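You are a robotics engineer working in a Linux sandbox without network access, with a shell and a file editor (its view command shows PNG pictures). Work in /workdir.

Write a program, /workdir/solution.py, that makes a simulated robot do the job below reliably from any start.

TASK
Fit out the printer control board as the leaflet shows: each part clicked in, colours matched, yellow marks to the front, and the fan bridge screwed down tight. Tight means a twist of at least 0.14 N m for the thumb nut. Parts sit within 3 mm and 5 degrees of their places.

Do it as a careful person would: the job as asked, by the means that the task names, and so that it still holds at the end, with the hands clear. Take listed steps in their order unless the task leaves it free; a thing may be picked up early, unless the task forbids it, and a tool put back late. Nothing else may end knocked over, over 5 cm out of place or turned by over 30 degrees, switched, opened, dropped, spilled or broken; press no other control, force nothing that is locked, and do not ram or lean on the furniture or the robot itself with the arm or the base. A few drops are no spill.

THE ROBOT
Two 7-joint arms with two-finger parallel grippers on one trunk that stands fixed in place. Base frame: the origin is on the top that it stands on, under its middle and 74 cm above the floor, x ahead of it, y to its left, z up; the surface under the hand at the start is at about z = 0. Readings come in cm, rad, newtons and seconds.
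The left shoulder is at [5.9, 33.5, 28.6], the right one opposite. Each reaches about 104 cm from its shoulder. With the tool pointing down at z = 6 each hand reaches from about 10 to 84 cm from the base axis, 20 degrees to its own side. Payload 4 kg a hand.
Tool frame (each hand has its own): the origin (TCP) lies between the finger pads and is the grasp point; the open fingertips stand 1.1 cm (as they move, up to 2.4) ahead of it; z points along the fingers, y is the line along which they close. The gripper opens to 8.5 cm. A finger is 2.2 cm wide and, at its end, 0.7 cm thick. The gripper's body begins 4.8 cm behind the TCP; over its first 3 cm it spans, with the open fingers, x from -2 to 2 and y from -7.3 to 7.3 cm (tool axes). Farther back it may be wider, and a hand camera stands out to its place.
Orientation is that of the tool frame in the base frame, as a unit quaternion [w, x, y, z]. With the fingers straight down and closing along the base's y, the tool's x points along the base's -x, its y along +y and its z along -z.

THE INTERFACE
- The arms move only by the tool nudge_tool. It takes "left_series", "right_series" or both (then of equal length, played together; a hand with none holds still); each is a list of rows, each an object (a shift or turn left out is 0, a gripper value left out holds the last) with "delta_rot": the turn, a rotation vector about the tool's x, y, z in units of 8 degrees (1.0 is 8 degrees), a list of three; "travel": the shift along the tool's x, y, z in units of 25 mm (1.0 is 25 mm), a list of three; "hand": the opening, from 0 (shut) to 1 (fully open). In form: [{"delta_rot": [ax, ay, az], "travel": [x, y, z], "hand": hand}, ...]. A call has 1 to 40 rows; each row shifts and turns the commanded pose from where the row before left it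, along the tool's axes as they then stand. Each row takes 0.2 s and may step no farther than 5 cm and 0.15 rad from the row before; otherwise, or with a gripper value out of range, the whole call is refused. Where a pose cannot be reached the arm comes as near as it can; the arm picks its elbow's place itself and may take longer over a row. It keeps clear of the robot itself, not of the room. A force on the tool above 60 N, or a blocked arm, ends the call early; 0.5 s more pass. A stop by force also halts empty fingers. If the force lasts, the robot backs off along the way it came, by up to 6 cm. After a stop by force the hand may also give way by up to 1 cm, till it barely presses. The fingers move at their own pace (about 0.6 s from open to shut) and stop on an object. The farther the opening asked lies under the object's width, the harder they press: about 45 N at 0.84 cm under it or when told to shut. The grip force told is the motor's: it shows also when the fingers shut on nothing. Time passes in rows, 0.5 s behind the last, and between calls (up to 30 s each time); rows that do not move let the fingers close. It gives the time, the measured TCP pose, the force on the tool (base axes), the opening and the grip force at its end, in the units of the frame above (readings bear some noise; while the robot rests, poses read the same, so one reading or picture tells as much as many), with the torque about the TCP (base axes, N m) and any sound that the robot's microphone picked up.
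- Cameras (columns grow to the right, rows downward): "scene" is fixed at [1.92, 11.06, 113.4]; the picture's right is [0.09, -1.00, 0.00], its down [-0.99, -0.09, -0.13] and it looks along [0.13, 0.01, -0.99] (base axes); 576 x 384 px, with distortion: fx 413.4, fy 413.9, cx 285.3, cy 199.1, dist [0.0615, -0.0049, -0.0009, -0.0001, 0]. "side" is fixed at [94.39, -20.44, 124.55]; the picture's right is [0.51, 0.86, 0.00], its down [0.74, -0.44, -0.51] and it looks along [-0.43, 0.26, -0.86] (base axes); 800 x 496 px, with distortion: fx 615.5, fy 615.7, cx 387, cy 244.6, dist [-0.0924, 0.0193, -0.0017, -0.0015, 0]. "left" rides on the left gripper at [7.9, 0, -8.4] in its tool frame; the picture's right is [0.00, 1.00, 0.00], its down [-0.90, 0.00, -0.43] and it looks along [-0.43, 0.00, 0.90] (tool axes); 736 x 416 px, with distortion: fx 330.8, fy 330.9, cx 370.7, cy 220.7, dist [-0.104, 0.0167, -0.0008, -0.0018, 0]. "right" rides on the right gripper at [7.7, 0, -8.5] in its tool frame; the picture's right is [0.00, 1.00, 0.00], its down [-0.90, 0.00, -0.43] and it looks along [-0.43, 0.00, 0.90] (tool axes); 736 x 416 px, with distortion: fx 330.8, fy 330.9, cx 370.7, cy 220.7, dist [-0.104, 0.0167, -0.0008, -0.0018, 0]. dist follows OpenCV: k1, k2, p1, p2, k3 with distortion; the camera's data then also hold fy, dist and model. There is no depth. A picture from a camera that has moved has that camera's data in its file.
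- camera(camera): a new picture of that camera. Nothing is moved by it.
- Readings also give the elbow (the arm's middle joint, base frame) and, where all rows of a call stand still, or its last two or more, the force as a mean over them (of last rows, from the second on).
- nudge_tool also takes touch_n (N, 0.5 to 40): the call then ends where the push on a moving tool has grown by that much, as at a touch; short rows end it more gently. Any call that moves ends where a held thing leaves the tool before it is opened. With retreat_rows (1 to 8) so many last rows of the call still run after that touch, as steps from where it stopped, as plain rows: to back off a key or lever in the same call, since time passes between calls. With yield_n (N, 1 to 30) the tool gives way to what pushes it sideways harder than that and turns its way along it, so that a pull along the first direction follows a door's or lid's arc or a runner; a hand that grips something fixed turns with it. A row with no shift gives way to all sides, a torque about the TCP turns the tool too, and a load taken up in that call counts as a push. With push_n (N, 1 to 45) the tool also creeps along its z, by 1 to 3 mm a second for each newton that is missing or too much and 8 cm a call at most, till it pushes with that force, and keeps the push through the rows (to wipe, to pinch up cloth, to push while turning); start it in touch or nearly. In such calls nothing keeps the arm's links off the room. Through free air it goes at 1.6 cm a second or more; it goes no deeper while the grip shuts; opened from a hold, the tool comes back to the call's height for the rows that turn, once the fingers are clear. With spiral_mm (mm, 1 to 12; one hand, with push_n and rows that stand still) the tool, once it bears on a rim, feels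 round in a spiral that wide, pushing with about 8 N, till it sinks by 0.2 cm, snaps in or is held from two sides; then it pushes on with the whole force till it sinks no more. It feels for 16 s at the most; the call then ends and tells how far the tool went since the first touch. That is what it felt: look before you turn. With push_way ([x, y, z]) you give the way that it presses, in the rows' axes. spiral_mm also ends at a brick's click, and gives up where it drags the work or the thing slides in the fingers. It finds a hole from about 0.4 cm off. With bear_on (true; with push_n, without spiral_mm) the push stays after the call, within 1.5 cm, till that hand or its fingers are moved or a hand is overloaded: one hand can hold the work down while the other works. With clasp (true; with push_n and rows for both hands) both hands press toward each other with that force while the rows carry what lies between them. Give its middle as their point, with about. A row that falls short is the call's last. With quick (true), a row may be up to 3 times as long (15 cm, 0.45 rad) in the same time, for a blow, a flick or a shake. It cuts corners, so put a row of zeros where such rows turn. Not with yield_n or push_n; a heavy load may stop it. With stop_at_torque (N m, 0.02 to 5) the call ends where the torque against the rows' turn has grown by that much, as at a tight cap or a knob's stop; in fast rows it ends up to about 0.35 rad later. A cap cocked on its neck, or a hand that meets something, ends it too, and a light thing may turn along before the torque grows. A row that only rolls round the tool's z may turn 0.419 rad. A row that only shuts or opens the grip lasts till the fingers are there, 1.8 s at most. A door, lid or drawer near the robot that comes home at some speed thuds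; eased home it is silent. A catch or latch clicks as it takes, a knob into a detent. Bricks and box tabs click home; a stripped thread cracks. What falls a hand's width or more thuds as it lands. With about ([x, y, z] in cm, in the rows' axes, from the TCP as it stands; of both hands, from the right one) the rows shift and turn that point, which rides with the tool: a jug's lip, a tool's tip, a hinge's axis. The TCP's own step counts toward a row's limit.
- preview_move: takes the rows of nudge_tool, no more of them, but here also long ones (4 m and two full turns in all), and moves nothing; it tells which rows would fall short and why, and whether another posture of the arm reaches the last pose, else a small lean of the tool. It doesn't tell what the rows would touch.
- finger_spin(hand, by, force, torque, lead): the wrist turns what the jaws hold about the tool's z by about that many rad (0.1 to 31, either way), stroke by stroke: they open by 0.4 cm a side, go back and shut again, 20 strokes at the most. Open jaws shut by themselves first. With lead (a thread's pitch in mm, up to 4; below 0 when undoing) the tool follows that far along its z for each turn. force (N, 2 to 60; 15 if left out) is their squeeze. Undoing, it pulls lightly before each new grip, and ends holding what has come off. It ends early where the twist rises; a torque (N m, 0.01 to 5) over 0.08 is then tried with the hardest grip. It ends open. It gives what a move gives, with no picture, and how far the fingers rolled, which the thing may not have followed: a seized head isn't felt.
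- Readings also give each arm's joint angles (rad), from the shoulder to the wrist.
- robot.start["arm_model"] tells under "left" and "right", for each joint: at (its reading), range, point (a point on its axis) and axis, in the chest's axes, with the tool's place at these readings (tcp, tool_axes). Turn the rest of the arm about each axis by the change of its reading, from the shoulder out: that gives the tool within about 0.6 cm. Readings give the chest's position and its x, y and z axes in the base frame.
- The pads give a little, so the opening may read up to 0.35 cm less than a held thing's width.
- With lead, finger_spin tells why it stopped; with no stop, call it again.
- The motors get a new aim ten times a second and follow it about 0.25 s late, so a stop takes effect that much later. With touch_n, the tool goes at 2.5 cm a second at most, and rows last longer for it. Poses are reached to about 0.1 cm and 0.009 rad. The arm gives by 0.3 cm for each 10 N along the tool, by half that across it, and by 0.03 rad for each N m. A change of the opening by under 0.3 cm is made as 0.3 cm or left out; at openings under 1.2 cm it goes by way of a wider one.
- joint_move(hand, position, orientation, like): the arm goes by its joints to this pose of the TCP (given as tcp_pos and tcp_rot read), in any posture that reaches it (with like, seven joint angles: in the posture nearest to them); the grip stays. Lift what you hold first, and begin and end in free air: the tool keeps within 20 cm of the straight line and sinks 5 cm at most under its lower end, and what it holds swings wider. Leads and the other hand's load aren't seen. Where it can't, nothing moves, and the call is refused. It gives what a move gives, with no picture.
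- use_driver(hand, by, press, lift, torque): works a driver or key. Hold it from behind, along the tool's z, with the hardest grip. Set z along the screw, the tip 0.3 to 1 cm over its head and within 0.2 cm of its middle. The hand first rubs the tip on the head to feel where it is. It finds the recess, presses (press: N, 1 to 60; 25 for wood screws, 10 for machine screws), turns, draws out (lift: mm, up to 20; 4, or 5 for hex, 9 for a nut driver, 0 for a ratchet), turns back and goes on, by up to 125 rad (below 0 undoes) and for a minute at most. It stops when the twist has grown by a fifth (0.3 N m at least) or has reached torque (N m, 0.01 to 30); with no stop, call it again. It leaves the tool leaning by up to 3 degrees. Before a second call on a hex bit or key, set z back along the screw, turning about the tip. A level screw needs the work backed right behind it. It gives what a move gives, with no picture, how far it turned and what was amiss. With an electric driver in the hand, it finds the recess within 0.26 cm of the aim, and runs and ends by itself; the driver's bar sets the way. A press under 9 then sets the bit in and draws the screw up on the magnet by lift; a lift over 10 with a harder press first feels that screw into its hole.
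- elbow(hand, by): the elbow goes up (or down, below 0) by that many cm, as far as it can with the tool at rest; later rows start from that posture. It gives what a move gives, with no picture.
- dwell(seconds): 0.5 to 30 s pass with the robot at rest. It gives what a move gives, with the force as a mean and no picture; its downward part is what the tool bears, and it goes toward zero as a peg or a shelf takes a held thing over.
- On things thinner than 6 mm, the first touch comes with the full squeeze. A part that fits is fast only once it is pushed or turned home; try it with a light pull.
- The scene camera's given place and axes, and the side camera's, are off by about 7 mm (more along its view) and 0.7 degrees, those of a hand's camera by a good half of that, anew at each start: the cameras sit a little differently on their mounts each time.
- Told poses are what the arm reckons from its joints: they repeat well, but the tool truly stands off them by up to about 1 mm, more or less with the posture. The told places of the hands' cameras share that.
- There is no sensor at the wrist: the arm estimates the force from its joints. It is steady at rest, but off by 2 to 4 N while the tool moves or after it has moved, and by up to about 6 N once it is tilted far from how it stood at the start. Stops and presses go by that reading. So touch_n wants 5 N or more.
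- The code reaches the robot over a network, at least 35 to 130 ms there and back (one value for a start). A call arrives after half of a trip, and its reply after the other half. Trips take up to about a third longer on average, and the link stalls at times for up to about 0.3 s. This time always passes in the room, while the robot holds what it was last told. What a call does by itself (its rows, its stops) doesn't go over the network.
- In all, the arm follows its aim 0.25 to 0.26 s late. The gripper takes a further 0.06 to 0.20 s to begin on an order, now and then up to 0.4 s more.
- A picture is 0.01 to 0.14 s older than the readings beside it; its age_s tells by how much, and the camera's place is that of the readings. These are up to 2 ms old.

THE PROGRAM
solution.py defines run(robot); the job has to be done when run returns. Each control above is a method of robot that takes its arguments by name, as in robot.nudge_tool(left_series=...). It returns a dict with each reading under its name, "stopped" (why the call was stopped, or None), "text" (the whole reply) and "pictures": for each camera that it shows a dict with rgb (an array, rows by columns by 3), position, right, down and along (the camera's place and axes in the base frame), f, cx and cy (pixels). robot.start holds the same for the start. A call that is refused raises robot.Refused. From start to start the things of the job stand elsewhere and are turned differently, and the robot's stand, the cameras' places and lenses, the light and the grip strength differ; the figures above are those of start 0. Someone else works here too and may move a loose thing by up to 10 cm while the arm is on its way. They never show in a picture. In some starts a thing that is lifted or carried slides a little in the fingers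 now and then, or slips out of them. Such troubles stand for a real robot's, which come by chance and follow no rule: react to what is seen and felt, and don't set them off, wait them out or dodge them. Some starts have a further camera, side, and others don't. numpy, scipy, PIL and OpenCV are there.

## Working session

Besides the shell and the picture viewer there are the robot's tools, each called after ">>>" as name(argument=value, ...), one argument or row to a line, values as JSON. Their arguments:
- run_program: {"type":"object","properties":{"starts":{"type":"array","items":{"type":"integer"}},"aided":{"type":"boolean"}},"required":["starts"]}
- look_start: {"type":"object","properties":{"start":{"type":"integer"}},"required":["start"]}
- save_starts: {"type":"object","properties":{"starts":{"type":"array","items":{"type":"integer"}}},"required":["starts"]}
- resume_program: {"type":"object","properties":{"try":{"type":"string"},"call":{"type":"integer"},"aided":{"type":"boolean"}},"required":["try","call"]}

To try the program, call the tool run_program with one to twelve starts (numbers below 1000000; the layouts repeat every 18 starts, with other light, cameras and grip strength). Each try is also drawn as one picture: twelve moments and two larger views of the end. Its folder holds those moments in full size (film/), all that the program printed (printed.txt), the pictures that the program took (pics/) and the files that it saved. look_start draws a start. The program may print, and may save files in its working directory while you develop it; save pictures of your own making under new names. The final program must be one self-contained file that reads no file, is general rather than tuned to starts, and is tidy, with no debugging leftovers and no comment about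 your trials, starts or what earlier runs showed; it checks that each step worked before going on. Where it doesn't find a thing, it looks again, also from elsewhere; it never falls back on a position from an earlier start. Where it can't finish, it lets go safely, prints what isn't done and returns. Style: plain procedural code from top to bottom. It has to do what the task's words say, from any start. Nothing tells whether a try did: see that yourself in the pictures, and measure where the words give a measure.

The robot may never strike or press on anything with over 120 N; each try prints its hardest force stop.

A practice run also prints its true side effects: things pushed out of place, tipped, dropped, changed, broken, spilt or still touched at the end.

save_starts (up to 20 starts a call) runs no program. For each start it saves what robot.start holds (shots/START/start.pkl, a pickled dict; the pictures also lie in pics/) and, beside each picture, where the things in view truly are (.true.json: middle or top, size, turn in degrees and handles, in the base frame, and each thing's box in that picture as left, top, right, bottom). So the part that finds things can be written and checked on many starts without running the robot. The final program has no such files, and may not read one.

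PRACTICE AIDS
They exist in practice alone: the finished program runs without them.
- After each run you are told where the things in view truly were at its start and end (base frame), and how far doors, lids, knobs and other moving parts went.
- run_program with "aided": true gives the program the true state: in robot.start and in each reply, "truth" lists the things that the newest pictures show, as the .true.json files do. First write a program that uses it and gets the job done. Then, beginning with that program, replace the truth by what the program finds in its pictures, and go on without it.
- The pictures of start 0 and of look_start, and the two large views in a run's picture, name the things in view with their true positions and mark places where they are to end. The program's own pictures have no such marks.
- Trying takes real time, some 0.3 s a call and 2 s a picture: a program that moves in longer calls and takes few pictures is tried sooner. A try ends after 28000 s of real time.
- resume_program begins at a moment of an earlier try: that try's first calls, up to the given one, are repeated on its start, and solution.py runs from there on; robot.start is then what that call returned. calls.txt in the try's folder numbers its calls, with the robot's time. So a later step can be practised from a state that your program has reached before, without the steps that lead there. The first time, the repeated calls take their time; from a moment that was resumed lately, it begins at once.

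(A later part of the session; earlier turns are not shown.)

```bash
cd /workdir/dev; cat src/33_find.py src/34_locate.py src/35_scene.py
```

```text
# ---------------------------------------------------------------- finding things

GRID_STEP = 0.5
GRID = np.stack(np.meshgrid(np.arange(-10, 70, GRID_STEP), np.arange(-68, 86, GRID_STEP), [0.8]), -1)[:, :, 0]
FLAT = np.array([1, 1, 0, 0, 0, 1])


def gain_over(view, pixel, paint):
    """How much better each paint explains the pixels than the paints that are expected there."""
    odds = paint_odds(sample(view.image, pixel) * view.gain).reshape(len(paint), -1)
    expected = 0.8 * odds[np.arange(len(odds)), paint] + 0.2 * odds[:, VAGUE]
    return np.clip(np.log(0.95 * odds + 0.05 * odds[:, VAGUE:VAGUE + 1]) - np.log(expected)[:, None], -3, 3)


def table_map(views, known):
    """The mean evidence for each paint over a grid just above the table.

    Pale wood hardly differs from the table in colour, so its evidence is that of a light ridge."""
    total, count = 0, 0.7
    for view in views:
        eye = camera_pose(view)[:3, 3]
        pixel, depth = project(view, GRID)
        seen = in_picture(view, pixel, depth, 1).ravel()
        away = (GRID - eye).reshape(-1, 3)
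        reach, paint = np.zeros(len(away)), np.full(len(away), VAGUE)
        reach[seen], paint[seen], _ = paint_along(TABLE, pose(), eye, unit(away[seen]), view.hiders + known)
        weight = ((reach > np.linalg.norm(away, axis=1) - 2) * unit(away)[:, 2] ** 2).astype(np.float32)
        gain = np.maximum(gain_over(view, pixel, paint), -1)
        light = np.log(sample(view.image, pixel).sum(2) + 20)
        wooden = cv2.erode(((gain[:, VAGUE] < 0.5) & (paint == WOOD)).reshape(light.shape) * 1.0, np.ones((5, 5)))
        gain[:, PALE] = (wooden * np.clip(20 * (light - cv2.GaussianBlur(light, (0, 0), 1.6)), -2, 2)).ravel()
        total, count = total + weight[:, None] * gain, count + weight[:, None]
    return (total / count).reshape(GRID.shape[:2] + (-1,))


def table_outline(evidence_map):
    """Half the length and width of the table's top, and its pose."""
    wood = cv2.erode((evidence_map[..., VAGUE] < -0.3).astype(np.uint8), np.ones((3, 3)))
    outline = max(cv2.findContours(wood, cv2.RETR_EXTERNAL, cv2.CHAIN_APPROX_SIMPLE)[0], key=cv2.contourArea)
    middle, size, angle = cv2.minAreaRect((GRID[0, 0, :2] + GRID_STEP * outline).astype(np.float32))
    return np.array(size) / 2, pose(turn(angle * DEG * Z), (*middle, 0))


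def within_table(table, points):
    """How far points lie within the table's edges."""
    half, frame = table
    return (half - np.abs(carry(inverse(frame), points)[..., :2])).min(-1)


def beyond_table(table):
    """A flat border that stands for whatever is seen past the table's edges."""
    (x, y), frame = table
    return shape([box("vague", side * (x + 49), 0, -1, 0.01, 100, 2 * y + 200) for side in (-1, 1)] +
                 [box("vague", 0, side * (y + 49), -1, 0.012, 2 * x, 100) for side in (-1, 1)]), frame


def tops_of(level, apart, count):
    """The cells of the highest local maxima of a map."""
    window = np.ones((2 * int(apart / GRID_STEP) + 1,) * 2)
    rows, columns = np.nonzero((level == cv2.dilate(level, window)) & (level > 0.1))
    return sorted(zip(rows, columns), key=lambda cell: -level[cell])[:count]


def stamp(level, thing, paint, angles, count):
    """The level poses in which the thing's paint, seen from above, best matches a map."""
    size = int(np.linalg.norm(np.abs(bounds(thing)).max(0)[:2]) / GRID_STEP) + 4
    line = np.arange(-size, size + 1) * GRID_STEP
    above = np.stack(np.meshgrid(line, line, [50.0]), -1).reshape(-1, 3)
    scores = []
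    for angle in angles:
        solid = cast(thing, above @ turn(angle * Z), np.tile(-Z, (len(above), 1)))[1].reshape(len(line), -1)
        around = cv2.dilate((solid >= 0) * 1.0, np.ones((5, 5))) * (solid < 0)
        kernel = (solid >= 0) * (thing.paint[solid] == PAINT_NAMES.index(paint)) - 0.7 * around
        scores.append(cv2.filter2D(level.astype(np.float32), -1, kernel, borderType=cv2.BORDER_CONSTANT))
    scores = np.array(scores)
    return [pose(turn(angles[scores[:, row, column].argmax()] * Z), GRID[row, column] * [1, 1, 0])
            for row, column in tops_of(scores.max(0), 6, count)]


def layer(evidence_map, *paints):
    return evidence_map[..., [PAINT_NAMES.index(p) for p in paints]].max(2).astype(np.float32)


def best_views(views, point, known, count):
    """The views that show a point best."""
    worth = []
    for view in views:
        eye = camera_pose(view)[:3, 3]
        points = point + np.array([[0, 0, 0], [1, 1, 0], [1, -1, 0], [-1, 1, 0], [-1, -1, 0]]) * 0.8
        reach = paint_along(TABLE, pose(), eye, unit(points - eye), view.hiders + known)[0]
        distance = np.linalg.norm(point - eye)
        worth.append((in_picture(view, *project(view, points), 4) & (reach > distance - 3.5)).mean() ** 2 / distance)
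    return [views[k] for k in np.argsort(worth)[::-1][:count] if worth[k] > 0.1 * max(worth)]


def yaws(count, full=2 * np.pi):
    return turn(np.arange(count)[:, None] * full / count * Z)


def scorer(thing, views, centre, radius, known):
    closeups = [evidence(view, centre, radius, known) for view in views]
    return lambda frames: region_score(thing, frames, closeups)[0]


def match_board(view, frame, slack):
    """The board's edges matched in one view, whose camera may be off by the slack; None if they don't fit."""
    score = scorer(BOARD, [view], frame[:3, 3], 16, [])
    frame = climb(score, frame[None].copy(), np.zeros(3), FLAT * slack * [1, 1, 0, 0, 0, 0.03], 1, 6, 5)[0][0]
    frame, matches = fit_edges(BOARD, frame, [view], (5, 4, 3, 2), 0.3, (1, 1, 1, 0.02, 0.02, 0.05))
    if matches and len(matches[0].weight) > 150 and edge_agreement(matches, frame) > 0.35:
        return matches[0]
    return None


def match_fingers(view):
    """The fingers' edges matched in a view, from the best of several first guesses."""
    fingers, bare = view.hiders[0][0], Record(**{**vars(view), "hiders": []})
    score = scorer(fingers, [bare], view.tool[:3, 3], 8, [])
    frame = climb(score, view.tool[None].copy(), np.zeros(3), [0.4, 0.4, 0.4, 0, 0, 0], 1, 6, 5)[0][0]
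    ray = unit(frame[:3, 3] - view.told[:3, 3])
    fits = [fit_edges(fingers, pose(at=by * ray) @ frame, [bare], (9, 6, 4, 3, 2), 0.15, (1, 1, 1, 0.01, 0.01, 0.01))
            for by in (-0.4, 0.4, 1.2)]
    frame, matches = max(fits, key=lambda fit: edge_agreement(fit[1], fit[0]))
    return matches[0] if edge_agreement(matches, frame) > 0.4 else None


def calibrate(hands, views, board):
    """Correct the hand cameras' mounts from the fingers and the board; gives the board's pose."""
    showing = [v for v in views if in_picture(v, *project(v, board[:3, 3]), 0)]
    on_board = [m for m in (match_board(v, board, 0.7) for v in showing) if m]
    on_fingers = [m for m in map(match_fingers, views[::2]) if m]
    names = [hand.name for hand in hands]

    def errors(value):
        frame = board @ twist(value[12:])
        return np.concatenate([
            edge_errors(m, frame if k < len(on_board) else m.view.tool,
                        m.view.told @ twist(value[6 * names.index(m.view.hand):][:6]))
            for k, m in enumerate(on_board + on_fingers)])

    value = np.r_[hands[0].mount, hands[1].mount, np.zeros(6)]
    spread = np.r_[np.tile([0.5, 0.5, 0.5, 0.01, 0.01, 0.01], 2), 2, 2, 0.004, 1e-5, 1e-5, 0.1]
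    weight = 0.2 * np.concatenate([m.weight for m in on_board + on_fingers])
    for scale in (10, 3, 1.2):
        value = solve(errors, weight, value, spread, scale)
    hands[0].mount[:], hands[1].mount[:] = value[:6], value[6:12]
    log("calibrate", len(on_board), len(showing), len(on_fingers), value, [round(float(np.median(np.abs(edge_errors(m, board @ twist(value[12:]), camera_pose(m.view))))), 1) for m in on_board], [round(float(np.median(np.abs(edge_errors(m, m.view.tool, camera_pose(m.view))))), 1) for m in on_fingers])  #DBG
    return board @ twist(value[12:])


def middle_of(thing):
    return np.mean(bounds(thing), 0)


def turn_onto(a, b):
    """The least turn that takes one direction onto another."""
    axis = np.cross(a, b)
    if np.linalg.norm(axis) < 1e-6:
        axis = 1e-9 * np.cross(a, np.eye(3)[np.abs(a).argmin()])
    return turn(unit(axis) * np.arccos(np.clip(a @ b, -1, 1)))


def resting_ways(thing):
    """The directions in the thing's frame that may point down when it rests on a level top."""
    if "ways" not in thing.cache:
        hull = ConvexHull(corners_of(thing))
        ways = []
        for normal in hull.equations[:, :3]:
            face = hull.simplices[hull.equations[:, :3] @ normal > 0.9999]
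            plane = turn_onto(normal, Z)[:2].T
            outline = cv2.convexHull((hull.points[face.ravel()] @ plane).astype(np.float32))
            if cv2.pointPolygonTest(outline, tuple(middle_of(thing) @ plane), True) > 0.02 and \
                    all(normal @ way < 0.999 for way in ways):
                ways.append(normal)
        thing.cache["ways"] = np.array(ways)
    return thing.cache["ways"]


def corners_of(thing):
    square = np.array(list(itertools.product((-1, 1), repeat=3)))
    circle = np.array([(np.cos(a), np.sin(a), z) for a in np.arange(24) * np.pi / 12 for z in (-1, 1)])
    return np.concatenate([middle + half * (circle if is_round else square)
                           for middle, half, is_round in zip(thing.middle, thing.half, thing.round)
                           if half[2] > 0.03])


def distinct(thing, frames, count):
    """The first few of the poses that differ from each other."""
    kept = []
    for frame in frames:
        if len(kept) < count and not any(is_like(thing, frame, other, 0.5, 0.45) for other in kept):
            kept.append(frame)
    return kept


def is_like(thing, a, b, distance, angle):
    """Whether two poses put a thing in the same place, a ring's turn about its axis aside."""
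    along = abs(a[:3, 2] @ b[:3, 2]) if is_reversible(thing) else a[:3, 2] @ b[:3, 2]
    apart = np.arccos(np.clip(along, -1, 1)) if is_ring(thing) else angle_between(a[:3, :3], b[:3, :3])
    return apart < angle and np.linalg.norm(carry(a, middle_of(thing)) - carry(b, middle_of(thing))) < distance


def search_part(thing, views, centre, slack, known):
    """A few likely poses of a small thing near a point, by its colours alone, with their scores."""
    middle = middle_of(thing)
    radius = np.linalg.norm(bounds(thing)[1] - middle)
    closeups = [evidence(view, centre, radius + 1.5 * slack + 0.5, known) for view in views]
    corners = corners_of(thing).astype(np.float32)

    def score(frames):
        sunk = np.maximum(-(frames[:, 2, :3].astype(np.float32) @ corners.T).min(1) - frames[:, 2, 3] - 0.1, 0)
        return region_score(thing, frames, closeups)[0] - 10 * sunk ** 2 * len(views)

    downs = np.array([-Z, Z, X, unit(X - Z)]) if is_ring(thing) else np.r_[np.eye(3), -np.eye(3)]
    rots = (yaws(14)[:, None] @ np.array([turn_onto(down, -Z) for down in downs])).reshape(-1, 3, 3)
    frames, values = climb(score, pose(rots, centre - rots @ middle), middle,
                           [0.6 * slack, 0.6 * slack, 0.4, 0.3, 0.3, 0.3], 8, 9, 10)
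    return distinct(thing, frames[values > values[0] - 0.2 * abs(values[0]) - 0.1], 3), closeups


def settled(thing, frame, known):
    """The pose close by in which the thing rests on the level top under it, or None."""
    ways, middle = resting_ways(thing) @ frame[:3, :3].T, middle_of(thing)
    rot = turn_onto(ways[ways[:, 2].argmin()], -Z) @ frame[:3, :3]
    level = pose(rot, carry(frame, middle) - rot @ middle)
    above = carry(frame, middle) + 0.5 * Z
    top = above[2] - paint_along(TABLE, pose(), above, -Z[None], known)[0][0]
    drop = carry(level, corners_of(thing))[:, 2].min() - top
    return shift(z=-drop) @ level if abs(drop) < 0.6 else None


def judge(thing, frame, matches, closeups):
    """How well a pose fits: its colours, for each unit of the area that the thing usually shows, and its edges."""
    usual = surface_of(thing)[2].sum(1).mean() * sum(c.weight * c.share for c in closeups)
    colours, edges = region_score(thing, frame[None], closeups)[0][0] / (usual + 1e-6), edge_agreement(matches, frame)
    return Record(frame=frame, matches=matches, colours=colours, edges=edges, value=colours + 1.5 * edges,
                  amount=colours * surface_of(thing)[2].sum(1).mean())


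def edge_step(thing):
    return np.linalg.norm(np.subtract(*bounds(thing))) / 45 + 0.04


def room_around(thing, frame, known, table):
    points = carry(frame, hull_points(thing))
    return room_clearance(known, points[None], np.zeros(len(points)), table)[0]


def polish(thing, frame, views, closeups, known):
    """The better of the free and the resting fit from a pose; a thing only stays askew where it leans on another."""
    step = edge_step(thing)
    free = judge(thing, *fit_edges(thing, frame, views, (4, 2, 2), step, known=known), closeups)
    level = settled(thing, free.frame, known)
    if level is None:
        return free
    resting = judge(thing, *fit_edges(thing, level, views, (4, 2, 2), step, FLAT * 0.5 + 1e-5, np.eye(3), known), closeups)
    resting.value += 0.2 if room_around(thing, free.frame, known, False) < 0.3 else 0.8
    return max(free, resting, key=lambda fit: fit.value)


def half_turned(frame):
    return frame @ pose(turn(np.pi * Z))


def look_alikes(thing, frame):
    """The poses that are most easily taken for the given one: it is turned over about the middle of its body."""
    if is_ring(thing):
        return [frame @ pose(turn(np.pi * X), 2 * middle_of(thing))]
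    body = thing.paint == thing.paint[0]
    centre = ((thing.middle - thing.half)[body].min(0) + (thing.middle + thing.half)[body].max(0)) / 2
    return [frame @ pose(rot, centre - rot @ centre) for rot in turn(np.pi * np.eye(3))]


def locate_part(thing, views, centre, slack, known, earlier):
    """The best fit of a small thing near a point, where it had an earlier pose."""
    guesses, closeups = search_part(thing, views, centre, slack, known)
    fits = [polish(thing, guess, views, closeups, known) for guess in guesses + [earlier]]
    best = max(fits, key=lambda fit: fit.value)
    fits += [polish(thing, guess, views, closeups, known) for guess in look_alikes(thing, best.frame)]
    return max(fits, key=lambda fit: fit.value)


HALF_TURN = np.arange(0, 180, 4) * DEG


def best_level_fit(thing, frames, views, known, lean=pose()):
    """Refine guesses for a thing that stands level by its edges. Gives the best and how well its edges agree."""
    fits = [(None, 0.0)]
    for frame in frames:
        showing = best_views(views, frame[:3, 3], known, 6)
        frame, matches = fit_edges(thing, frame @ lean, showing, (7, 4, 2, 2), 0.4,
                                   FLAT * [1, 1, 0, 0, 0, 0.1] + 1e-5, np.eye(3), known)
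        fits.append((frame @ inverse(lean), edge_agreement(matches, frame, 150)))
    log("      level fits", [(f[0][:2, 3].round().tolist(), round(f[1], 2)) for f in fits[1:]])  #DBG
    return max(fits, key=lambda fit: fit[1])


def find_board(views, evidence_map):
    """The board's pose to about a centimetre, or None."""
    found = [(100, None)]
    for frame in stamp(layer(evidence_map, "board"), BOARD, "board", HALF_TURN, 3):
        frame = shift(z=BOARD_HEIGHT) @ frame
        score = scorer(BOARD, best_views(views, frame[:3, 3], [], 4), frame[:3, 3], 18, [])
        frames, values = climb(score, np.array([frame, half_turned(frame)]), np.zeros(3), FLAT * [1, 1, 0, 0, 0, 0.05], 2)
        found.append((values[0], frames[0]))
    log("board", [round(f[0]) for f in found])  #DBG
    return max(found, key=lambda f: f[0])[1]


def find_leaflet(views, evidence_map, board):
    """The pose of the leaflet's foot, which stands behind the board and faces it."""
    front = shape([box("vague", 0, 4, 0, 0.5, 42, 8), box("open", 0, 14, 0, 0.5, 48, 12)])
    behind = np.abs(carry(inverse(board), GRID) - 25 * Y).max(2) < 40
    angles = np.arctan2(board[1, 0], board[0, 0]) + np.arange(-12, 13, 1.5) * DEG
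    frames = stamp(np.clip(layer(evidence_map, "vague"), -1, 1) * behind, front, "vague", angles, 2)
    return best_level_fit(LEAFLET, [f @ shift(x) for f in frames for x in (-0.8, 0, 0.8)], views, [], LEAFLET_LEAN)


def locate_bridge(thing, views, evidence_map, known):
    """The best fit of the fan bridge, which may lie askew on something, or None."""
    middle, fits = middle_of(thing), []
    for frame in stamp(layer(evidence_map, "teal"), thing, "teal", HALF_TURN, 1):
        views = best_views(views, carry(frame, middle), known, 5)
        closeups = [evidence(view, carry(frame, middle), 13, known) for view in views]
        starts = np.array([frame @ pose(turn(a * X), z * Z) for a in (-0.4, 0, 0.4) for z in (0.2, 1.4)])
        frames = climb(lambda f: region_score(thing, f, closeups)[0], starts, middle, [0.5] * 3 + [0.1, 0.1, 0.05], 3)[0]
        frames = np.r_[frames, frames[:1] @ pose(turn(np.pi * X), 0.4 * Z)]
        fits += [judge(thing, *fit_edges(thing, f, views, (5, 3, 2, 2), 0.25, known=known), closeups) for f in frames]
    return max(fits, key=lambda fit: fit.value, default=None)


def find_rest(views, evidence_map, bridge, known):
    """The pose of the bridge's wooden rest: under the bridge if that lies level and raised, else near it; or None."""
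    frames = [pose(turn(np.arctan2(bridge[1, 0], bridge[0, 0]) * Z), bridge[:3, 3] * [1, 1, 0])]
    under = bridge[2, 2] > 0.998 and abs(bridge[2, 3] - bounds(REST)[1][2]) < 0.25
    if not under:
        near = np.linalg.norm(GRID - bridge[:3, 3], axis=2) < 25
        frames += stamp(layer(evidence_map, "pale") * near, REST, "pale", HALF_TURN, 2)
    frame, agreement = best_level_fit(REST, [f @ shift(x) for f in frames for x in (-1.2, 0, 1.2)], views, known)
    log("rest", under, agreement, frame[:3, 3])  #DBG
    return frame if agreement > 0.15 else frames[0] if under else None


def leftover(thing, frame, views, known):
    """The area close around a fitted part, in its own usual area, that neither it nor the known things explain."""
    centre, radius = carry(frame, middle_of(thing)), np.linalg.norm(np.subtract(*bounds(thing))) / 2 + 0.9
    areas = [np.clip(evidence(v, centre, radius, known + [(thing, frame)]).gain[:, VAGUE] - 0.5, 0, 1).mean() for v in views]
    return np.median(areas) * 4 * radius ** 2 / surface_of(thing)[2].sum(1).mean()


def worth(thing, fit, views, known):
    """How convincing a fit is as a whole; the real part gets about 2 or more, and it does not float."""
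    floats = np.clip(1.5 - room_around(thing, fit.frame, known, True), 0, 1)
    return fit.amount * (0.3 + fit.edges) * max(0.0, 1 - leftover(thing, fit.frame, views, known)) * floats


def find_parts(parts, views, evidence_map, known):
    """Give each of the small parts the best fitting place at which none of the others fits better."""
    found = []
    for thing in {id(p.thing): p.thing for p in parts}.values():
        main = PAINT_NAMES[thing.paint[0]]
        plain = main in ("white", "navy", "black")
        level = np.maximum(layer(evidence_map, main, "black" if plain else main), 0)
        level = cv2.GaussianBlur(level, (0, 0), 1.2) - 1.3 * cv2.GaussianBlur(level, (0, 0), 4)
        for cell in tops_of(level, 1.5, 12 if plain else 8):
            showing = best_views(views, GRID[cell], known, 3)
            guesses, closeups = search_part(thing, showing, GRID[cell], 0.8, known) if showing else ([], [])
            if guesses and judge(thing, guesses[0], [], closeups).colours > 0.35 and \
                    leftover(thing, guesses[0], showing, known) < 1.2:
                fit = polish(thing, guesses[0], showing, closeups, known)
                doubts = sum(np.linalg.norm(carry(fit.frame, middle_of(thing)) - place) < 1.5
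                             for part in parts if part.thing is thing for place in part.ruled_out)
                found.append((worth(thing, fit, showing, known) * 0.6 ** doubts, thing, fit.frame))
    for value, thing, frame in sorted(found, key=lambda f: -f[0]):
        waiting = [p for p in parts if p.thing is thing and p.frame is None]
        taken = any(np.linalg.norm(centre_of(p) - carry(frame, middle_of(thing))) < 1.1
                    for p in parts if p.frame is not None)
        log("   candidate", [p.name for p in parts if p.thing is thing][0], value, carry(frame, middle_of(thing)), "" if waiting and not taken else "spare") if value > 1.5 and not taken else None  #DBG
        if waiting and not taken and value > 1.5:
            waiting[0].frame = frame


def centre_of(part):
    return carry(part.frame, middle_of(part.thing))


def find_clutter(views, evidence_map, known):
    """Whatever else stands on the table, as columns as high as no view sees the table through them."""
    foreign = layer(evidence_map, "vague") > 0.5
    for thing, frame in known:
        foreign[foreign] = distance_to(thing, carry(inverse(frame), GRID[foreign])) > 1.2
    heights = np.zeros(foreign.shape, np.float32)
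    if foreign.any():
        columns = GRID[foreign][:, None] + np.outer(np.arange(0, 28, 1.5), Z)
        solid = np.ones(columns.shape[:2], bool)
        for view in views:
            pixel, depth = project(view, columns)
            odds = paint_odds(sample(view.image, pixel) * view.gain)
            solid &= ~(in_picture(view, pixel, depth, 1) & (odds[..., WOOD] > 2 * odds[..., VAGUE]))
        heights[foreign] = 1.5 * solid.cumprod(1).sum(1)
    heights *= cv2.morphologyEx(np.sign(heights), cv2.MORPH_OPEN, np.ones((3, 3)))
    heights, places = cv2.dilate(heights, np.ones((3, 3)))[1::3, 1::3], GRID[1::3, 1::3]
    count, labels = cv2.connectedComponents((heights > 0).astype(np.uint8))
    return [(shape([box("vague", x, y, 0, height + 0.8, 1.5, 1.5)
                    for (x, y, _), height in zip(places[labels == k], heights[labels == k])]), pose())
            for k in range(1, count)]
```

```bash
cd /workdir/dev; cat src/40_arm.py src/41_moves.py src/42_cell.py
```

```text
# ---------------------------------------------------------------- the arms

FULL_GAP = 8.5
ARM_BALLS = [(1, 1, 3, 0.0, 7.0)] + [(1, 1, 3, t, 6.3) for t in (0.12, 0.24, 0.36, 0.48)] + \
    [(2, 1, 3, t, 6.0) for t in (0.6, 0.73, 0.86)] + [(3, 3, 5, 0.0, 7.2)] + \
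    [(3, 3, 5, t, 5.6) for t in (0.17, 0.33)] + [(4, 3, 5, t, 4.9) for t in (0.47, 0.6, 0.73, 0.86)] + \
    [(5, 5, 6, 0.0, 5.9), (5, 5, 6, 0.25, 5.2), (5, 5, 6, 0.5, 4.4), (6, 5, 6, 0.75, 4.4)]
UPPER_ARM, WRIST = 7, 15
HAND_BALLS = np.array([(0, 0, -14.8, 4.4), (0, 0, -12, 4.4), (0, 1.9, -8.3, 2.9), (0, -1.9, -8.3, 2.9),
                       (0, 0, -6.2, 2.3), (8.1, 0, -9.6, 2.6), (5.4, 0, -11, 1.5), (-4.1, 0, -9, 2.1),
                       (-4.1, 0, -10.9, 2.1)] + [(5.5, y, -14.8, 2.6) for y in (-3, -1, 1, 3)])


def make_hand(name, start):
    model = start["arm_model"][name]
    chest = pose(np.array(start["chest axes"], float).T, np.array(start["chest position"], float))
    points = carry(chest, np.array(model["point"], float))
    link, first, last, share, radius = (np.array(column) for column in zip(*ARM_BALLS))
    tool_axes = Rotation.from_matrix(np.array(model["tool_axes"], float).T).as_matrix()
    return Record(name=name, axes=unit(np.array(model["axis"], float)) @ chest[:3, :3].T, points=points,
                  at=np.array(model["at"], float), limits=np.array(model["range"], float).T,
                  home=chest @ pose(tool_axes, np.array(model["tcp"], float)), side=np.sign(points[0, 1]),
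                  ball_link=link, ball_radius=radius,
                  ball_home=points[first] + share[:, None] * (points[last] - points[first]),
                  mount=np.zeros(6), gains=[], held=None)


def link_frames(hand, joints):
    rots = turn(hand.axes * (joints - hand.at)[..., None])
    steps = pose(rots, hand.points - (rots @ hand.points[..., None])[..., 0])
    return np.stack(list(itertools.accumulate(np.swapaxes(steps, 0, 1), np.matmul)), 1)


def tool_at(hand, joints):
    return link_frames(hand, np.atleast_2d(joints))[:, 6] @ hand.home


def strain(hand, joints):
    """How near each joint is to an end of its range: 0 when far, -1 or 1 at the lower or upper end."""
    zone = np.array([0.8, 0.5, 0.8, 0.4, 0.8, 0.4, 0.6])
    return np.clip(1 - (hand.limits[1] - joints) / zone, 0, 2) - np.clip(1 - (joints - hand.limits[0]) / zone, 0, 2)


def solve_arm(hand, targets, seeds, rounds=12, wrap=False):
    """Joint angles near the seeds that put the tool at the targets, and whether they do."""
    joints = np.array(seeds, float)
    for step in range(rounds + 1):
        frames = link_frames(hand, joints)
        tool = frames[:, 6] @ hand.home
        error = np.c_[(targets[:, :3, 3] - tool[:, :3, 3]) / 30,
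                      turn_vector(targets[:, :3, :3] @ np.swapaxes(tool[:, :3, :3], 1, 2))]
        size = np.linalg.norm(error, axis=1, keepdims=True)
        if step == rounds:
            return joints, (size[:, 0] < 0.004) & (np.abs(strain(hand, joints)).max(1) < 0.85)
        axes = (frames[..., :3, :3] @ hand.axes[..., None])[..., 0]
        points = (frames[..., :3, :3] @ hand.points[..., None])[..., 0] + frames[..., :3, 3]
        slope = np.concatenate([np.cross(axes, tool[:, None, :3, 3] - points) / 30, axes], 2)
        ease = -0.2 * strain(hand, joints) * (step < rounds - 3)
        want = error * np.minimum(1, 0.8 / (size + 1e-9)) - (ease[:, None] @ slope)[:, 0]
        square = np.swapaxes(slope, 1, 2) @ slope + (1e-4 + 0.03 * np.minimum(size, 1))[..., None] * np.eye(6)
        joints = joints + ease + (slope @ np.linalg.solve(square, want[..., None]))[..., 0]
        if wrap:
            joints[:, ::2] = (joints[:, ::2] + np.pi) % (2 * np.pi) - np.pi
        joints[:, 1::2] = np.clip(joints[:, 1::2], *hand.limits[:, 1::2])


def postures(hand, targets, kinds=4):
    """Several postures for each target: the target's index and the joint angles of each."""
    if not hasattr(hand, "seeds"):
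        random = np.random.default_rng(0)
        seeds = random.uniform([-2.6, -0.5, -1.6, 0.3, -2.2, -1.9, 0], [2.6, 1.5, 1.6, 2.5, 2.2, 1.9, 0], (30000, 7))
        frames = link_frames(hand, seeds)
        hand.seeds = seeds[carry(frames[:, 2], hand.points[3:4])[:, 0, 2] > 45]
        hand.seed_tools = tool_at(hand, hand.seeds)
    keys = [np.c_[t[:, :3, 3] - 31 * t[:, :3, 2], 25 * t[:, :3, 2]] for t in (targets, hand.seed_tools)]
    apart = (keys[1] ** 2).sum(1) - 2 * keys[0] @ keys[1].T + 25 * (hand.seeds[:, [2, 4]] ** 2).sum(1)
    nearest = np.argpartition(apart, kinds - 1, axis=1)[:, :kinds - 1]
    seeds = np.concatenate([np.tile(hand.joints, (len(targets), 1, 1)), hand.seeds[nearest]], 1).reshape(-1, 7)
    index = np.repeat(np.arange(len(targets)), kinds)
    rest = np.swapaxes(tool_at(hand, seeds)[:, :3, :3], 1, 2) @ targets[index, :3, :3]
    roll = np.arctan2(rest[:, 1, 0] - rest[:, 0, 1], rest[:, 0, 0] + rest[:, 1, 1])
    seeds[:, 6] += roll * np.sign(hand.axes[6] @ hand.home[:3, 2])
    joints, reached = solve_arm(hand, targets[index], seeds, 16, wrap=True)
    return index[reached], joints[reached]


def hand_balls(gap, held=None):
    """Balls (x, y, z, radius) in the tool's frame that cover the hand and what it holds."""
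    tip, face = finger_tip(gap), gap / 2
    finger = [(x, face + 0.35, tip - 0.35 - 0.6 * k, 0.35) for x in (-0.75, -0.25, 0.25, 0.75) for k in range(6)]
    finger += [(x, face + y, tip, 0) for x in (-1.1, -0.37, 0.37, 1.1) for y in (0, 0.7)]
    finger += [(x, face + 0.95, tip - 1.0 - 0.7 * k, 0.4) for x in (-0.38, 0.38) for k in range(4)]
    finger += [(x, face + y, tip - z, r) for x in (-0.7, 0.7)
               for y, z, r in ((0.9, 4.5, 1.1), (2.3, 4.9, 1.1), (0.3, 6.5, 1.4))]
    finger += [(0, (face + 2.6) * (1 - t) + 5.6 * t, (tip - 5) * (1 - t) - 6.8 * t, 1.9) for t in (0.35, 0.7, 1)]
    balls = [HAND_BALLS, finger, np.array(finger) * [1, -1, 1, 1]]
    if held is not None:
        thing, in_hand = held
        balls.append(np.c_[carry(in_hand, hull_points(thing)), np.full(len(hull_points(thing)), 0.05)])
    return np.concatenate(balls)


def hull_points(thing):
    """A few points spread over the thing's edges."""
    if "hull" not in thing.cache:
        solid, place, _ = edge_points(thing, 50 * X, 0.25)
        points = thing.middle[solid] + thing.half[solid] * place
        chosen = list(np.unique((points @ sphere_points(40).T).argmax(0)))
        apart = np.linalg.norm(points[:, None] - points[chosen], axis=2).min(1)
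        while apart.max() > 0.5 and len(chosen) < 70:
            chosen.append(apart.argmax())
            apart = np.minimum(apart, np.linalg.norm(points - points[chosen[-1]], axis=1))
        thing.cache["hull"] = points[chosen]
    return thing.cache["hull"]


def load_of(hand):
    return None if hand.held is None else (hand.held.thing, hand.held.in_hand)


def arm_balls(hand, joints, balls):
    """Middles (postures x balls x 3) and radii of the balls that cover the arm, then the hand."""
    frames = link_frames(hand, np.atleast_2d(joints))
    links = frames[:, hand.ball_link]
    middles = (links[..., :3, :3] @ hand.ball_home[..., None])[..., 0] + links[..., :3, 3]
    return (np.concatenate([middles, carry(frames[:, 6] @ hand.home, balls[:, :3])], 1),
            np.r_[hand.ball_radius, balls[:, 3]])


def room_clearance(things, middles, radii, table=True, limit=4.0):
    """The least distance (up to the limit) from each set of balls to the table and the things."""
    flat, flat_radii = middles.reshape(-1, 3), np.tile(radii, len(middles))
    least = np.minimum(flat[:, 2] - flat_radii, limit) if table else np.full(len(flat), limit)
    x, y, z = np.ascontiguousarray(flat.T)
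    for thing, frame in things:
        low, high = bounds(thing)
        centre, half = carry(frame, (low + high) / 2), np.abs(frame[:3, :3]) @ (high - low) / 2
        outside = np.maximum(np.maximum(np.abs(x - centre[0]) - half[0], np.abs(y - centre[1]) - half[1]),
                             np.abs(z - centre[2]) - half[2])
        near = np.flatnonzero(outside - flat_radii < least)
        if len(near):
            apart = distance_to(thing, (flat[near] - frame[:3, 3]) @ frame[:3, :3])
            least[near] = np.minimum(least[near], apart - flat_radii[near])
    return least.reshape(len(middles), len(radii)).min(1)


def ball_clearance(middles, radii, others, other_radii):
    """The least distance between two sets of balls, set by set."""
    a, b = middles.astype(np.float32), others.astype(np.float32)
    square = (a * a).sum(2)[:, :, None] + (b * b).sum(2)[:, None] - 2 * a @ np.swapaxes(b, 1, 2)
    return (np.sqrt(np.maximum(square, 0)) - (radii[:, None] + other_radii).astype(np.float32)).min((1, 2))


def arm_clearance(hand, joints, balls, things, other_arm=None):
    middles, radii = arm_balls(hand, joints, balls)
    own_foot = hand.points[0] + np.outer([-12, -8, -4, 0, 4, 8], Z)
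    other_foot = own_foot * [1, -1, 1]
    least = np.minimum.reduce([
        room_clearance(things, middles[:, 2:], radii[2:]),
        ball_clearance(middles[:, WRIST:], radii[WRIST:], middles[:, :UPPER_ARM], radii[:UPPER_ARM]),
        ball_clearance(middles[:, WRIST:], radii[WRIST:], own_foot[None], np.full(6, 4.9)),
        ball_clearance(middles, radii, other_foot[None], np.linspace(4.9, 9, 6))])
    if other_arm is not None:
        least = np.minimum(least, ball_clearance(middles, radii, *other_arm))
    return least


def arm_shapes(hand):
    """Rods that stand for an arm's links where they hide things from a camera."""
    frames = link_frames(hand, hand.joints[None])[0]
    chain = [carry(frames[k], hand.points[k]) for k in (1, 3, 5)] + [carry(hand.tool, -12 * Z)]
    return [(shape([rod("vague", 0, 0, -4, np.linalg.norm(b - a) + 4, width)]), pose(turn_onto(Z, unit(b - a)), a))
            for a, b, width in zip(chain, chain[1:], (12, 10.5, 9))]


# ---------------------------------------------------------------- moving

class Slipped(Exception):
    """A held part has left the fingers."""


def note_readings(cell, reply):
    for hand in cell.hands:
        if hand.name + "_tcp_pos" in reply:
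            w, x, y, z = reply[hand.name + "_tcp_rot"]
            hand.tool = pose(Rotation.from_quat([x, y, z, w]).as_matrix(), np.array(reply[hand.name + "_tcp_pos"]))
            hand.joints = np.array(reply[hand.name + "_joint angles"], float)
            hand.gap = reply[hand.name + "_finger_gap"]
            hand.force = np.array(reply[hand.name + "_contact_force"], float)
    log_reply(cell, reply)  #DBG
    cell.clicks += any(sound in str(reply.get("heard")) for sound in ("snap", "click"))
    for hand in cell.hands:
        if hand.held is not None and hand.gap < 0.12:
            forget(hand.held, hand.tool[:3, 3] * [1, 1, 0])
            hand.held = None
            raise Slipped
    return reply


def forget(part, last_place):
    part.frame, part.last_place, part.failed_grips = None, last_place, []


def rows_through(start, poses, step=4.8, sweep=0.145):
    """Rows that lead the tool from a pose through others, in steps no longer than given."""
    rows = []
    for end in poses:
        change = inverse(start) @ end
        vector = turn_vector(change[:3, :3])
        count = int(np.ceil(max(np.linalg.norm(change[:3, 3]) / step, np.linalg.norm(vector) / sweep, 1e-6)))
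        for k in range(count):
            rows.append({"travel": (change[:3, 3] @ turn(vector * k / count) / count / 2.5).tolist(),
                         "delta_rot": (vector / count / (8 * DEG)).tolist()})
        start = end
    return rows


def play(cell, hand, rows, **options):
    """Send rows to one arm, 40 at a time, till they are done or a call is stopped."""
    for first in range(0, len(rows), 40):
        reply = note_readings(cell, cell.robot.nudge_tool(**{hand.name + "_series": rows[first:first + 40]}, **options))
        if reply["stopped"]:
            if hand.held is not None:
                note_readings(cell, cell.robot.dwell(seconds=0.6))
            break
    return reply


def slide(cell, hand, *poses, step=2.5, **options):
    """Move the tool along straight lines through the poses and let it come to rest."""
    return play(cell, hand, rows_through(hand.tool, poses, step) + [{}, {}], **options)


def settle(cell, hand, target):
    """Take out what is left between the tool and its target after a move."""
    for _ in range(2):
        if not is_near(hand.tool, target, 0.07, 0.006):
            slide(cell, hand, target)


def set_gap(cell, hand, gap):
    return play(cell, hand, [{"hand": float(np.clip(gap / FULL_GAP, 0, 1))}])


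def other_of(cell, hand):
    return cell.hands[hand is cell.hands[0]]


def arm_now(hand):
    return arm_balls(hand, hand.joints, hand_balls(hand.gap, load_of(hand)))


def known_things(cell, without=None):
    """The furniture and every part that is not in a hand, as (thing, pose) pairs."""
    return list(cell.furniture.values()) + [(p.thing, p.frame) for p in cell.parts if p.frame is not None
                                            and p is not without and all(h.held is not p for h in cell.hands)]


def obstacles(cell, without=None):
    return [(t, f) for t, f in known_things(cell, without) if bounds(t)[1][2] > 0.1] + cell.clutter


def fill_path(waypoints, step=0.05):
    pieces = [np.linspace(a, b, int(np.abs(b - a).max() / step) + 2)[1:] for a, b in zip(waypoints, waypoints[1:])]
    return np.concatenate([[waypoints[0]]] + pieces)


def path_is_clear(hand, path, balls, things, other_arm, at_ends, margin):
    """Whether a path keeps its distance, which may shrink only close to its ends."""
    moved = np.r_[0, np.cumsum(np.abs(np.diff(path, axis=0)).max(1))] * 2 * margin
    needed = np.minimum(margin, np.minimum(at_ends[0] + moved, at_ends[1] + moved[-1] - moved) - 0.3)
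    return all((arm_clearance(hand, path[2::every], balls, things, other_arm) >= needed[2::every]).all()
               for every in (6, 1) if len(path) > 2)


def way_out(hand, joints, balls, things, other_arm):
    """Postures that lead step by step from a tight one to where there is more room."""
    steps = [joints]
    for length in (2, 3, 5, 7):
        tools = pose(at=length * sphere_points(30)) @ tool_at(hand, steps[-1])
        moved, reached = solve_arm(hand, tools, np.tile(steps[-1], (len(tools), 1)), 7)
        room = arm_clearance(hand, moved, balls, things, other_arm) + 0.1 * tools[:, 2, 3]
        if reached.any():
            steps.append(moved[reached][room[reached].argmax()])
    return steps[1:]


def plan_path(hand, goal, balls, things, other_arm):
    """Waypoints in joint space from the present posture to the goal, or None."""
    ends = np.array([hand.joints, goal])
    tools, at_ends = tool_at(hand, ends), arm_clearance(hand, ends, balls, things, other_arm)
    if at_ends[1] < 0:
        return None
    stages, random = [[[], []]], np.random.default_rng(1)
    for back, up in ((0, 6), (5, 5), (4, 14), (6, 26)):
        raised = pose(at=up * Z) @ tools @ shift(z=-back)
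        joints, reached = solve_arm(hand, raised, ends)
        stages.append([[joints[k]] if reached[k] else stages[-1][k] for k in (0, 1)])
    for margin in (2.0, 1.0):
        routes = [a[0] + b[1] for a, b in itertools.product(stages, stages)]
        for _ in range(40):
            stage = stages[random.integers(len(stages))]
            middle = ends.mean(0) * [1, 0.5, 1, 0.8, 1, 1, 1] + random.normal(0, 0.45, 7)
            routes.append(stage[0] + [np.clip(middle, hand.limits[0] + 0.2, hand.limits[1] - 0.2)] + stage[1])
        routes = {np.array(route).tobytes(): np.array([ends[0]] + route + [goal]) for route in routes}
        for route in sorted(routes.values(), key=lambda r: np.linalg.norm(np.diff(r, axis=0), axis=1).sum()):
            if path_is_clear(hand, fill_path(route), balls, things, other_arm, at_ends, margin):
                return route
        out, into = (way_out(hand, end, balls, things, other_arm) for end in ends)
        stages = [[out, into[::-1]]] + [[out, stage[1]] for stage in stages[:2]] + [[s[0], into[::-1]] for s in stages[:2]]
    return None


def thin_out(tools):
    """The fewest of the poses that can follow each other as single rows."""
    kept = [0]
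    for k in range(2, len(tools)):
        change = inverse(tools[kept[-1]]) @ tools[k]
        if np.linalg.norm(change[:3, 3]) > 4.8 or angle_between(change[:3, :3], np.eye(3)) > 0.145:
            kept.append(k - 1)
    return tools[kept[1:] + [len(tools) - 1]]


def rows_fall_short(cell, hand, poses):
    poses = np.asarray(poses)[np.unique(np.linspace(0, len(poses) - 1, 40).round().astype(int))]
    reply = cell.robot.preview_move(**{hand.name + "_series": rows_through(hand.tool, poses, 400, 3)})
    if "short" in reply["text"]: log("preview", reply["text"][:260])  #DBG
    return "short" in reply["text"]


def follow(cell, hand, route, target, onward=()):
    """Drive along a route in joint space to the target: by rows where they get there, else by joints."""
    start, tools = hand.tool, thin_out(tool_at(hand, fill_path(route, 0.01)))
    tools[-1] = target
    if not rows_fall_short(cell, hand, list(tools) + list(onward)):
        reply = slide(cell, hand, *tools, step=4.9)
    else:
        for joints in fill_path(route, 1.2)[1:]:
            tool = tool_at(hand, joints)[0]
            x, y, z, w = Rotation.from_matrix(tool[:3, :3]).as_quat()
            try:
                reply = note_readings(cell, cell.robot.joint_move(
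                    hand=hand.name, position=tool[:3, 3].tolist(), orientation=[w, x, y, z], like=joints.tolist()))
            except cell.robot.Refused as refusal:
                log("joint_move refused", refusal)  #DBG
                return False
            if reply["stopped"]:
                break
    if reply["stopped"] and hand.held is None:
        shy_away(cell, hand, np.concatenate([[start], tools]))
    return not reply["stopped"] and is_near(hand.tool, target, 0.6, 0.05)


def shy_away(cell, hand, tools):
    """After meeting something unknown on the way: go back a bit, and keep away from there from now on."""
    stop = np.linalg.norm(tools[:, :3, 3] - hand.tool[:3, 3], axis=1).argmin()
    ahead = carry(tools[min(stop + 1, len(tools) - 1)], -5 * Z)
    cell.clutter.append((shape([rod("vague", *ahead[:2], 0, ahead[2], 8)]), pose()))
    slide(cell, hand, *tools[max(stop - 4, 0):max(stop, 1)][::-1])


def is_near(a, b, distance, angle):
    return np.linalg.norm(a[:3, 3] - b[:3, 3]) < distance and angle_between(a[:3, :3], b[:3, :3]) < angle


def effort(hand, joints):
    """Roughly the seconds that it takes to get into postures, plus a charge for strained joints."""
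    away = np.abs(joints - hand.joints) * [2.2, 2.2, 2.0, 1.8, 1.6, 1.4, 1.3]
    return np.linalg.norm(away, axis=-1) + 3 * (strain(hand, joints) ** 2).sum(-1)


def make_way(cell, hand, sweep):
    """Move an idle arm as clear as may be of the balls that the other arm will sweep through; whether it can move."""
    balls, things = hand_balls(hand.gap, load_of(hand)), obstacles(cell)
    here = hand.tool[:3, 3]
    places = [here + [x, hand.side * y, z] for x in (-10, 0, 10) for y in (0, 12, 25) for z in (6, 16)]
    places += [(x, hand.side * y, 30) for x, y in ((40, 25), (40, 45), (30, 65), (10, 75), (-15, 70))]
    rolls = [turn(a * Z) @ DOWN for a in np.arange(4) * np.pi / 2] + [hand.tool[:3, :3]]
    targets = np.array([pose(rot, np.array(place, float)) for place in places for rot in rolls])
    index, joints = postures(hand, targets, 2)
    middles, radii = arm_balls(hand, joints, balls)
    movable = (radii > 2) & (np.arange(len(radii)) > 2)
    apart = ball_clearance(middles[:, movable], radii[movable], *sweep)
    costs = effort(hand, joints) + 5 * np.maximum(6 - apart, 0)
    free = (k for k in np.argsort(costs) if arm_clearance(hand, joints[k], balls, things)[0] > 3.5)
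    for k in itertools.islice(free, 5):
        route = plan_path(hand, joints[k], balls, things, arm_now(other_of(cell, hand)))
        if route is not None and follow(cell, hand, route, targets[index[k]]):
            return True
    return False


def way_home(hand):
    """Balls that cover about the space through which an arm gets back to its own side."""
    middles, radii = arm_balls(hand, hand.joints, HAND_BALLS)
    return np.concatenate([middles + hand.side * y * Y for y in range(0, 50, 10)], 1), np.tile(radii, 5)


def go(cell, hand, joints, target, onward=(), may_shoo=True):
    """Bring the tool to the target in the given posture; the other arm makes way if it has to."""
    other = other_of(cell, hand)
    balls, things = hand_balls(hand.gap, load_of(hand)), obstacles(cell)
    route = plan_path(hand, joints, balls, things, None if may_shoo else arm_now(other))
    if route is None:
        log("      no route", hand.name, may_shoo, arm_clearance(hand, np.array([hand.joints, joints]), balls, things))  #DBG
        return False
    if may_shoo:
        beyond = solve_arm(hand, np.array(onward), np.tile(joints, (len(onward), 1)))[0] if len(onward) else []
        middles, radii = arm_balls(hand, fill_path(list(route) + list(beyond), 0.12), balls)
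        sweep = middles[:, radii > 1].reshape(1, -1, 3), np.tile(radii[radii > 1] + 2.0, len(middles))
        if ball_clearance(*arm_now(other), *sweep)[0] < 2:
            if not make_way(cell, other, sweep) and make_way(cell, hand, way_home(other)):
                make_way(cell, other, sweep)
            route = plan_path(hand, joints, balls, things, arm_now(other))
            if route is None: log("      no route after making way", hand.name)  #DBG
    return route is not None and follow(cell, hand, route, target, onward)


def go_near(cell, hand, target, may_shoo=True):
    """Go to a target close by without changing the kind of posture."""
    joints, reached = solve_arm(hand, target[None], hand.joints[None])
    return reached[0] and go(cell, hand, joints[0], target, may_shoo=may_shoo)


def reaches(hand, poses, things, balls, least=0.0):
    """Postures for runs of tool poses (runs x poses) that go through without the arm touching anything.

    Gives the index of the run and the posture at its first pose for each."""
    if not len(poses):
        return np.zeros(0, int), np.zeros((0, 7))
    index, joints = postures(hand, poses[:, 0])
    good, onward = np.ones(len(index), bool), joints
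    for k in range(poses.shape[1] if len(index) else 0):
        if k:
            onward, reached = solve_arm(hand, poses[index, k], onward, 7)
            good &= reached
        good &= arm_clearance(hand, onward, balls, things) > least
    return index[good], joints[good]


def go_to_best(cell, options, may_shoo=True):
    """Go to the cheapest of (hand, targets, costs) options that is in reach. Gives the hand and target."""
    choices, things = [], obstacles(cell)
    for hand, targets, costs in options:
        index, joints = postures(hand, targets)
        if len(index):
            clear = arm_clearance(hand, joints, hand_balls(hand.gap, load_of(hand)), things) > 1.0
            totals = np.broadcast_to(costs, len(targets))[index] + effort(hand, joints)
            choices += [(totals[k], hand, joints[k], targets[index[k]]) for k in np.flatnonzero(clear)]
    for _, hand, joints, target in sorted(choices, key=lambda c: c[0])[:8]:
        if go(cell, hand, joints, target, may_shoo=may_shoo):
            return hand, target
        if len(obstacles(cell)) != len(things):
            break
    return None, None


def make_parts():
    """The parts in the leaflet's order, each with its place on the board and the turns that leave it the same."""
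    same = np.eye(4)[None]
    either_way = pose(yaws(2))
    rows = [(colour + " stepper driver", driver_shape(colour), (x, 3.8, SOCKET_TOP), same)
            for colour, x in DRIVER_PLACES.items()]
    rows += [("relay", relay_shape(), (3.0, -0.8, SOCKET_TOP), same),
             ("processor module", processor_shape(), (-1.4, -2.2, SOCKET_TOP), same),
             ("red fuse", fuse_shape("red"), (-7.2, -0.8, SOCKET_TOP), either_way),
             ("blue fuse", fuse_shape("blue"), (-7.2, -4.4, SOCKET_TOP), either_way),
             ("orange terminal block", terminal_shape("orange", 1.51), (7.8, -4.8, 1.0), same),
             ("green terminal block", terminal_shape("green", 2.03), (3.4, -4.8, 1.0), same)]
    spacer, nut, any_way = spacer_shape(), nut_shape(), pose(yaws(8))
    either_end = np.r_[any_way, any_way @ pose(turn(np.pi * X), 3.4 * Z)]
    rows += [(name + " spacer", spacer, (x, 3.8, 0), either_end) for name, x in (("left", -9.2), ("right", 9.2))]
    rows += [("fan bridge", bridge_shape(), (0, 3.8, 3.4), either_way)]
    rows += [(name + " thumb nut", nut, (x, 3.8, 3.8), any_way) for name, x in (("left", -9.2), ("right", 9.2))]
    return [Record(name=name, thing=thing, place=shift(*place), turns=turns, frame=None, fitted=False,
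                   last_place=None, ruled_out=[], failed_grips=[], misses=0, tries=0)
            for name, thing, place, turns in rows]


def make_cell(robot):
    """All that is known about the robot and the table. Until it has been seen, the table counts as piled high."""
    hands = [make_hand(name, robot.start) for name in ("left", "right")]
    trunk = [rod("vague", 0, 0, 0, 5, 10), box("vague", -2, 0, 5, 11, 19, 6.4)]
    for hand in hands:
        trunk += [rod("vague", *hand.points[0, :2], 0, 18, 9.4),
                  box("vague", hand.points[0, 0] - 4, hand.points[0, 1], 0, 10, 4, 6)]
    unseen = shape([box("vague", 58, 0, 0, 26.5, 70, 200), box("vague", 0, 80, 0, 26.5, 50, 56),
                    box("vague", 0, 0, 0, 7, 50, 200)])
    mast = shape([box("vague", 0, 0, 0, 130, 6.5, 4)]), pose(turn(-12.3 * DEG * Y), (0, 0, 9))
    cell = Record(robot=robot, hands=hands, parts=make_parts(), furniture={"trunk": (shape(trunk), pose()), "mast": mast},
                  clutter=[(unseen, pose())], clicks=0, setbacks=0, random=np.random.default_rng(0))
    note_readings(cell, robot.start)
    for hand in hands:
        hand.camera = inverse(hand.tool) @ make_view(robot.start["pictures"][hand.name], hand.mount).told
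    return cell
```

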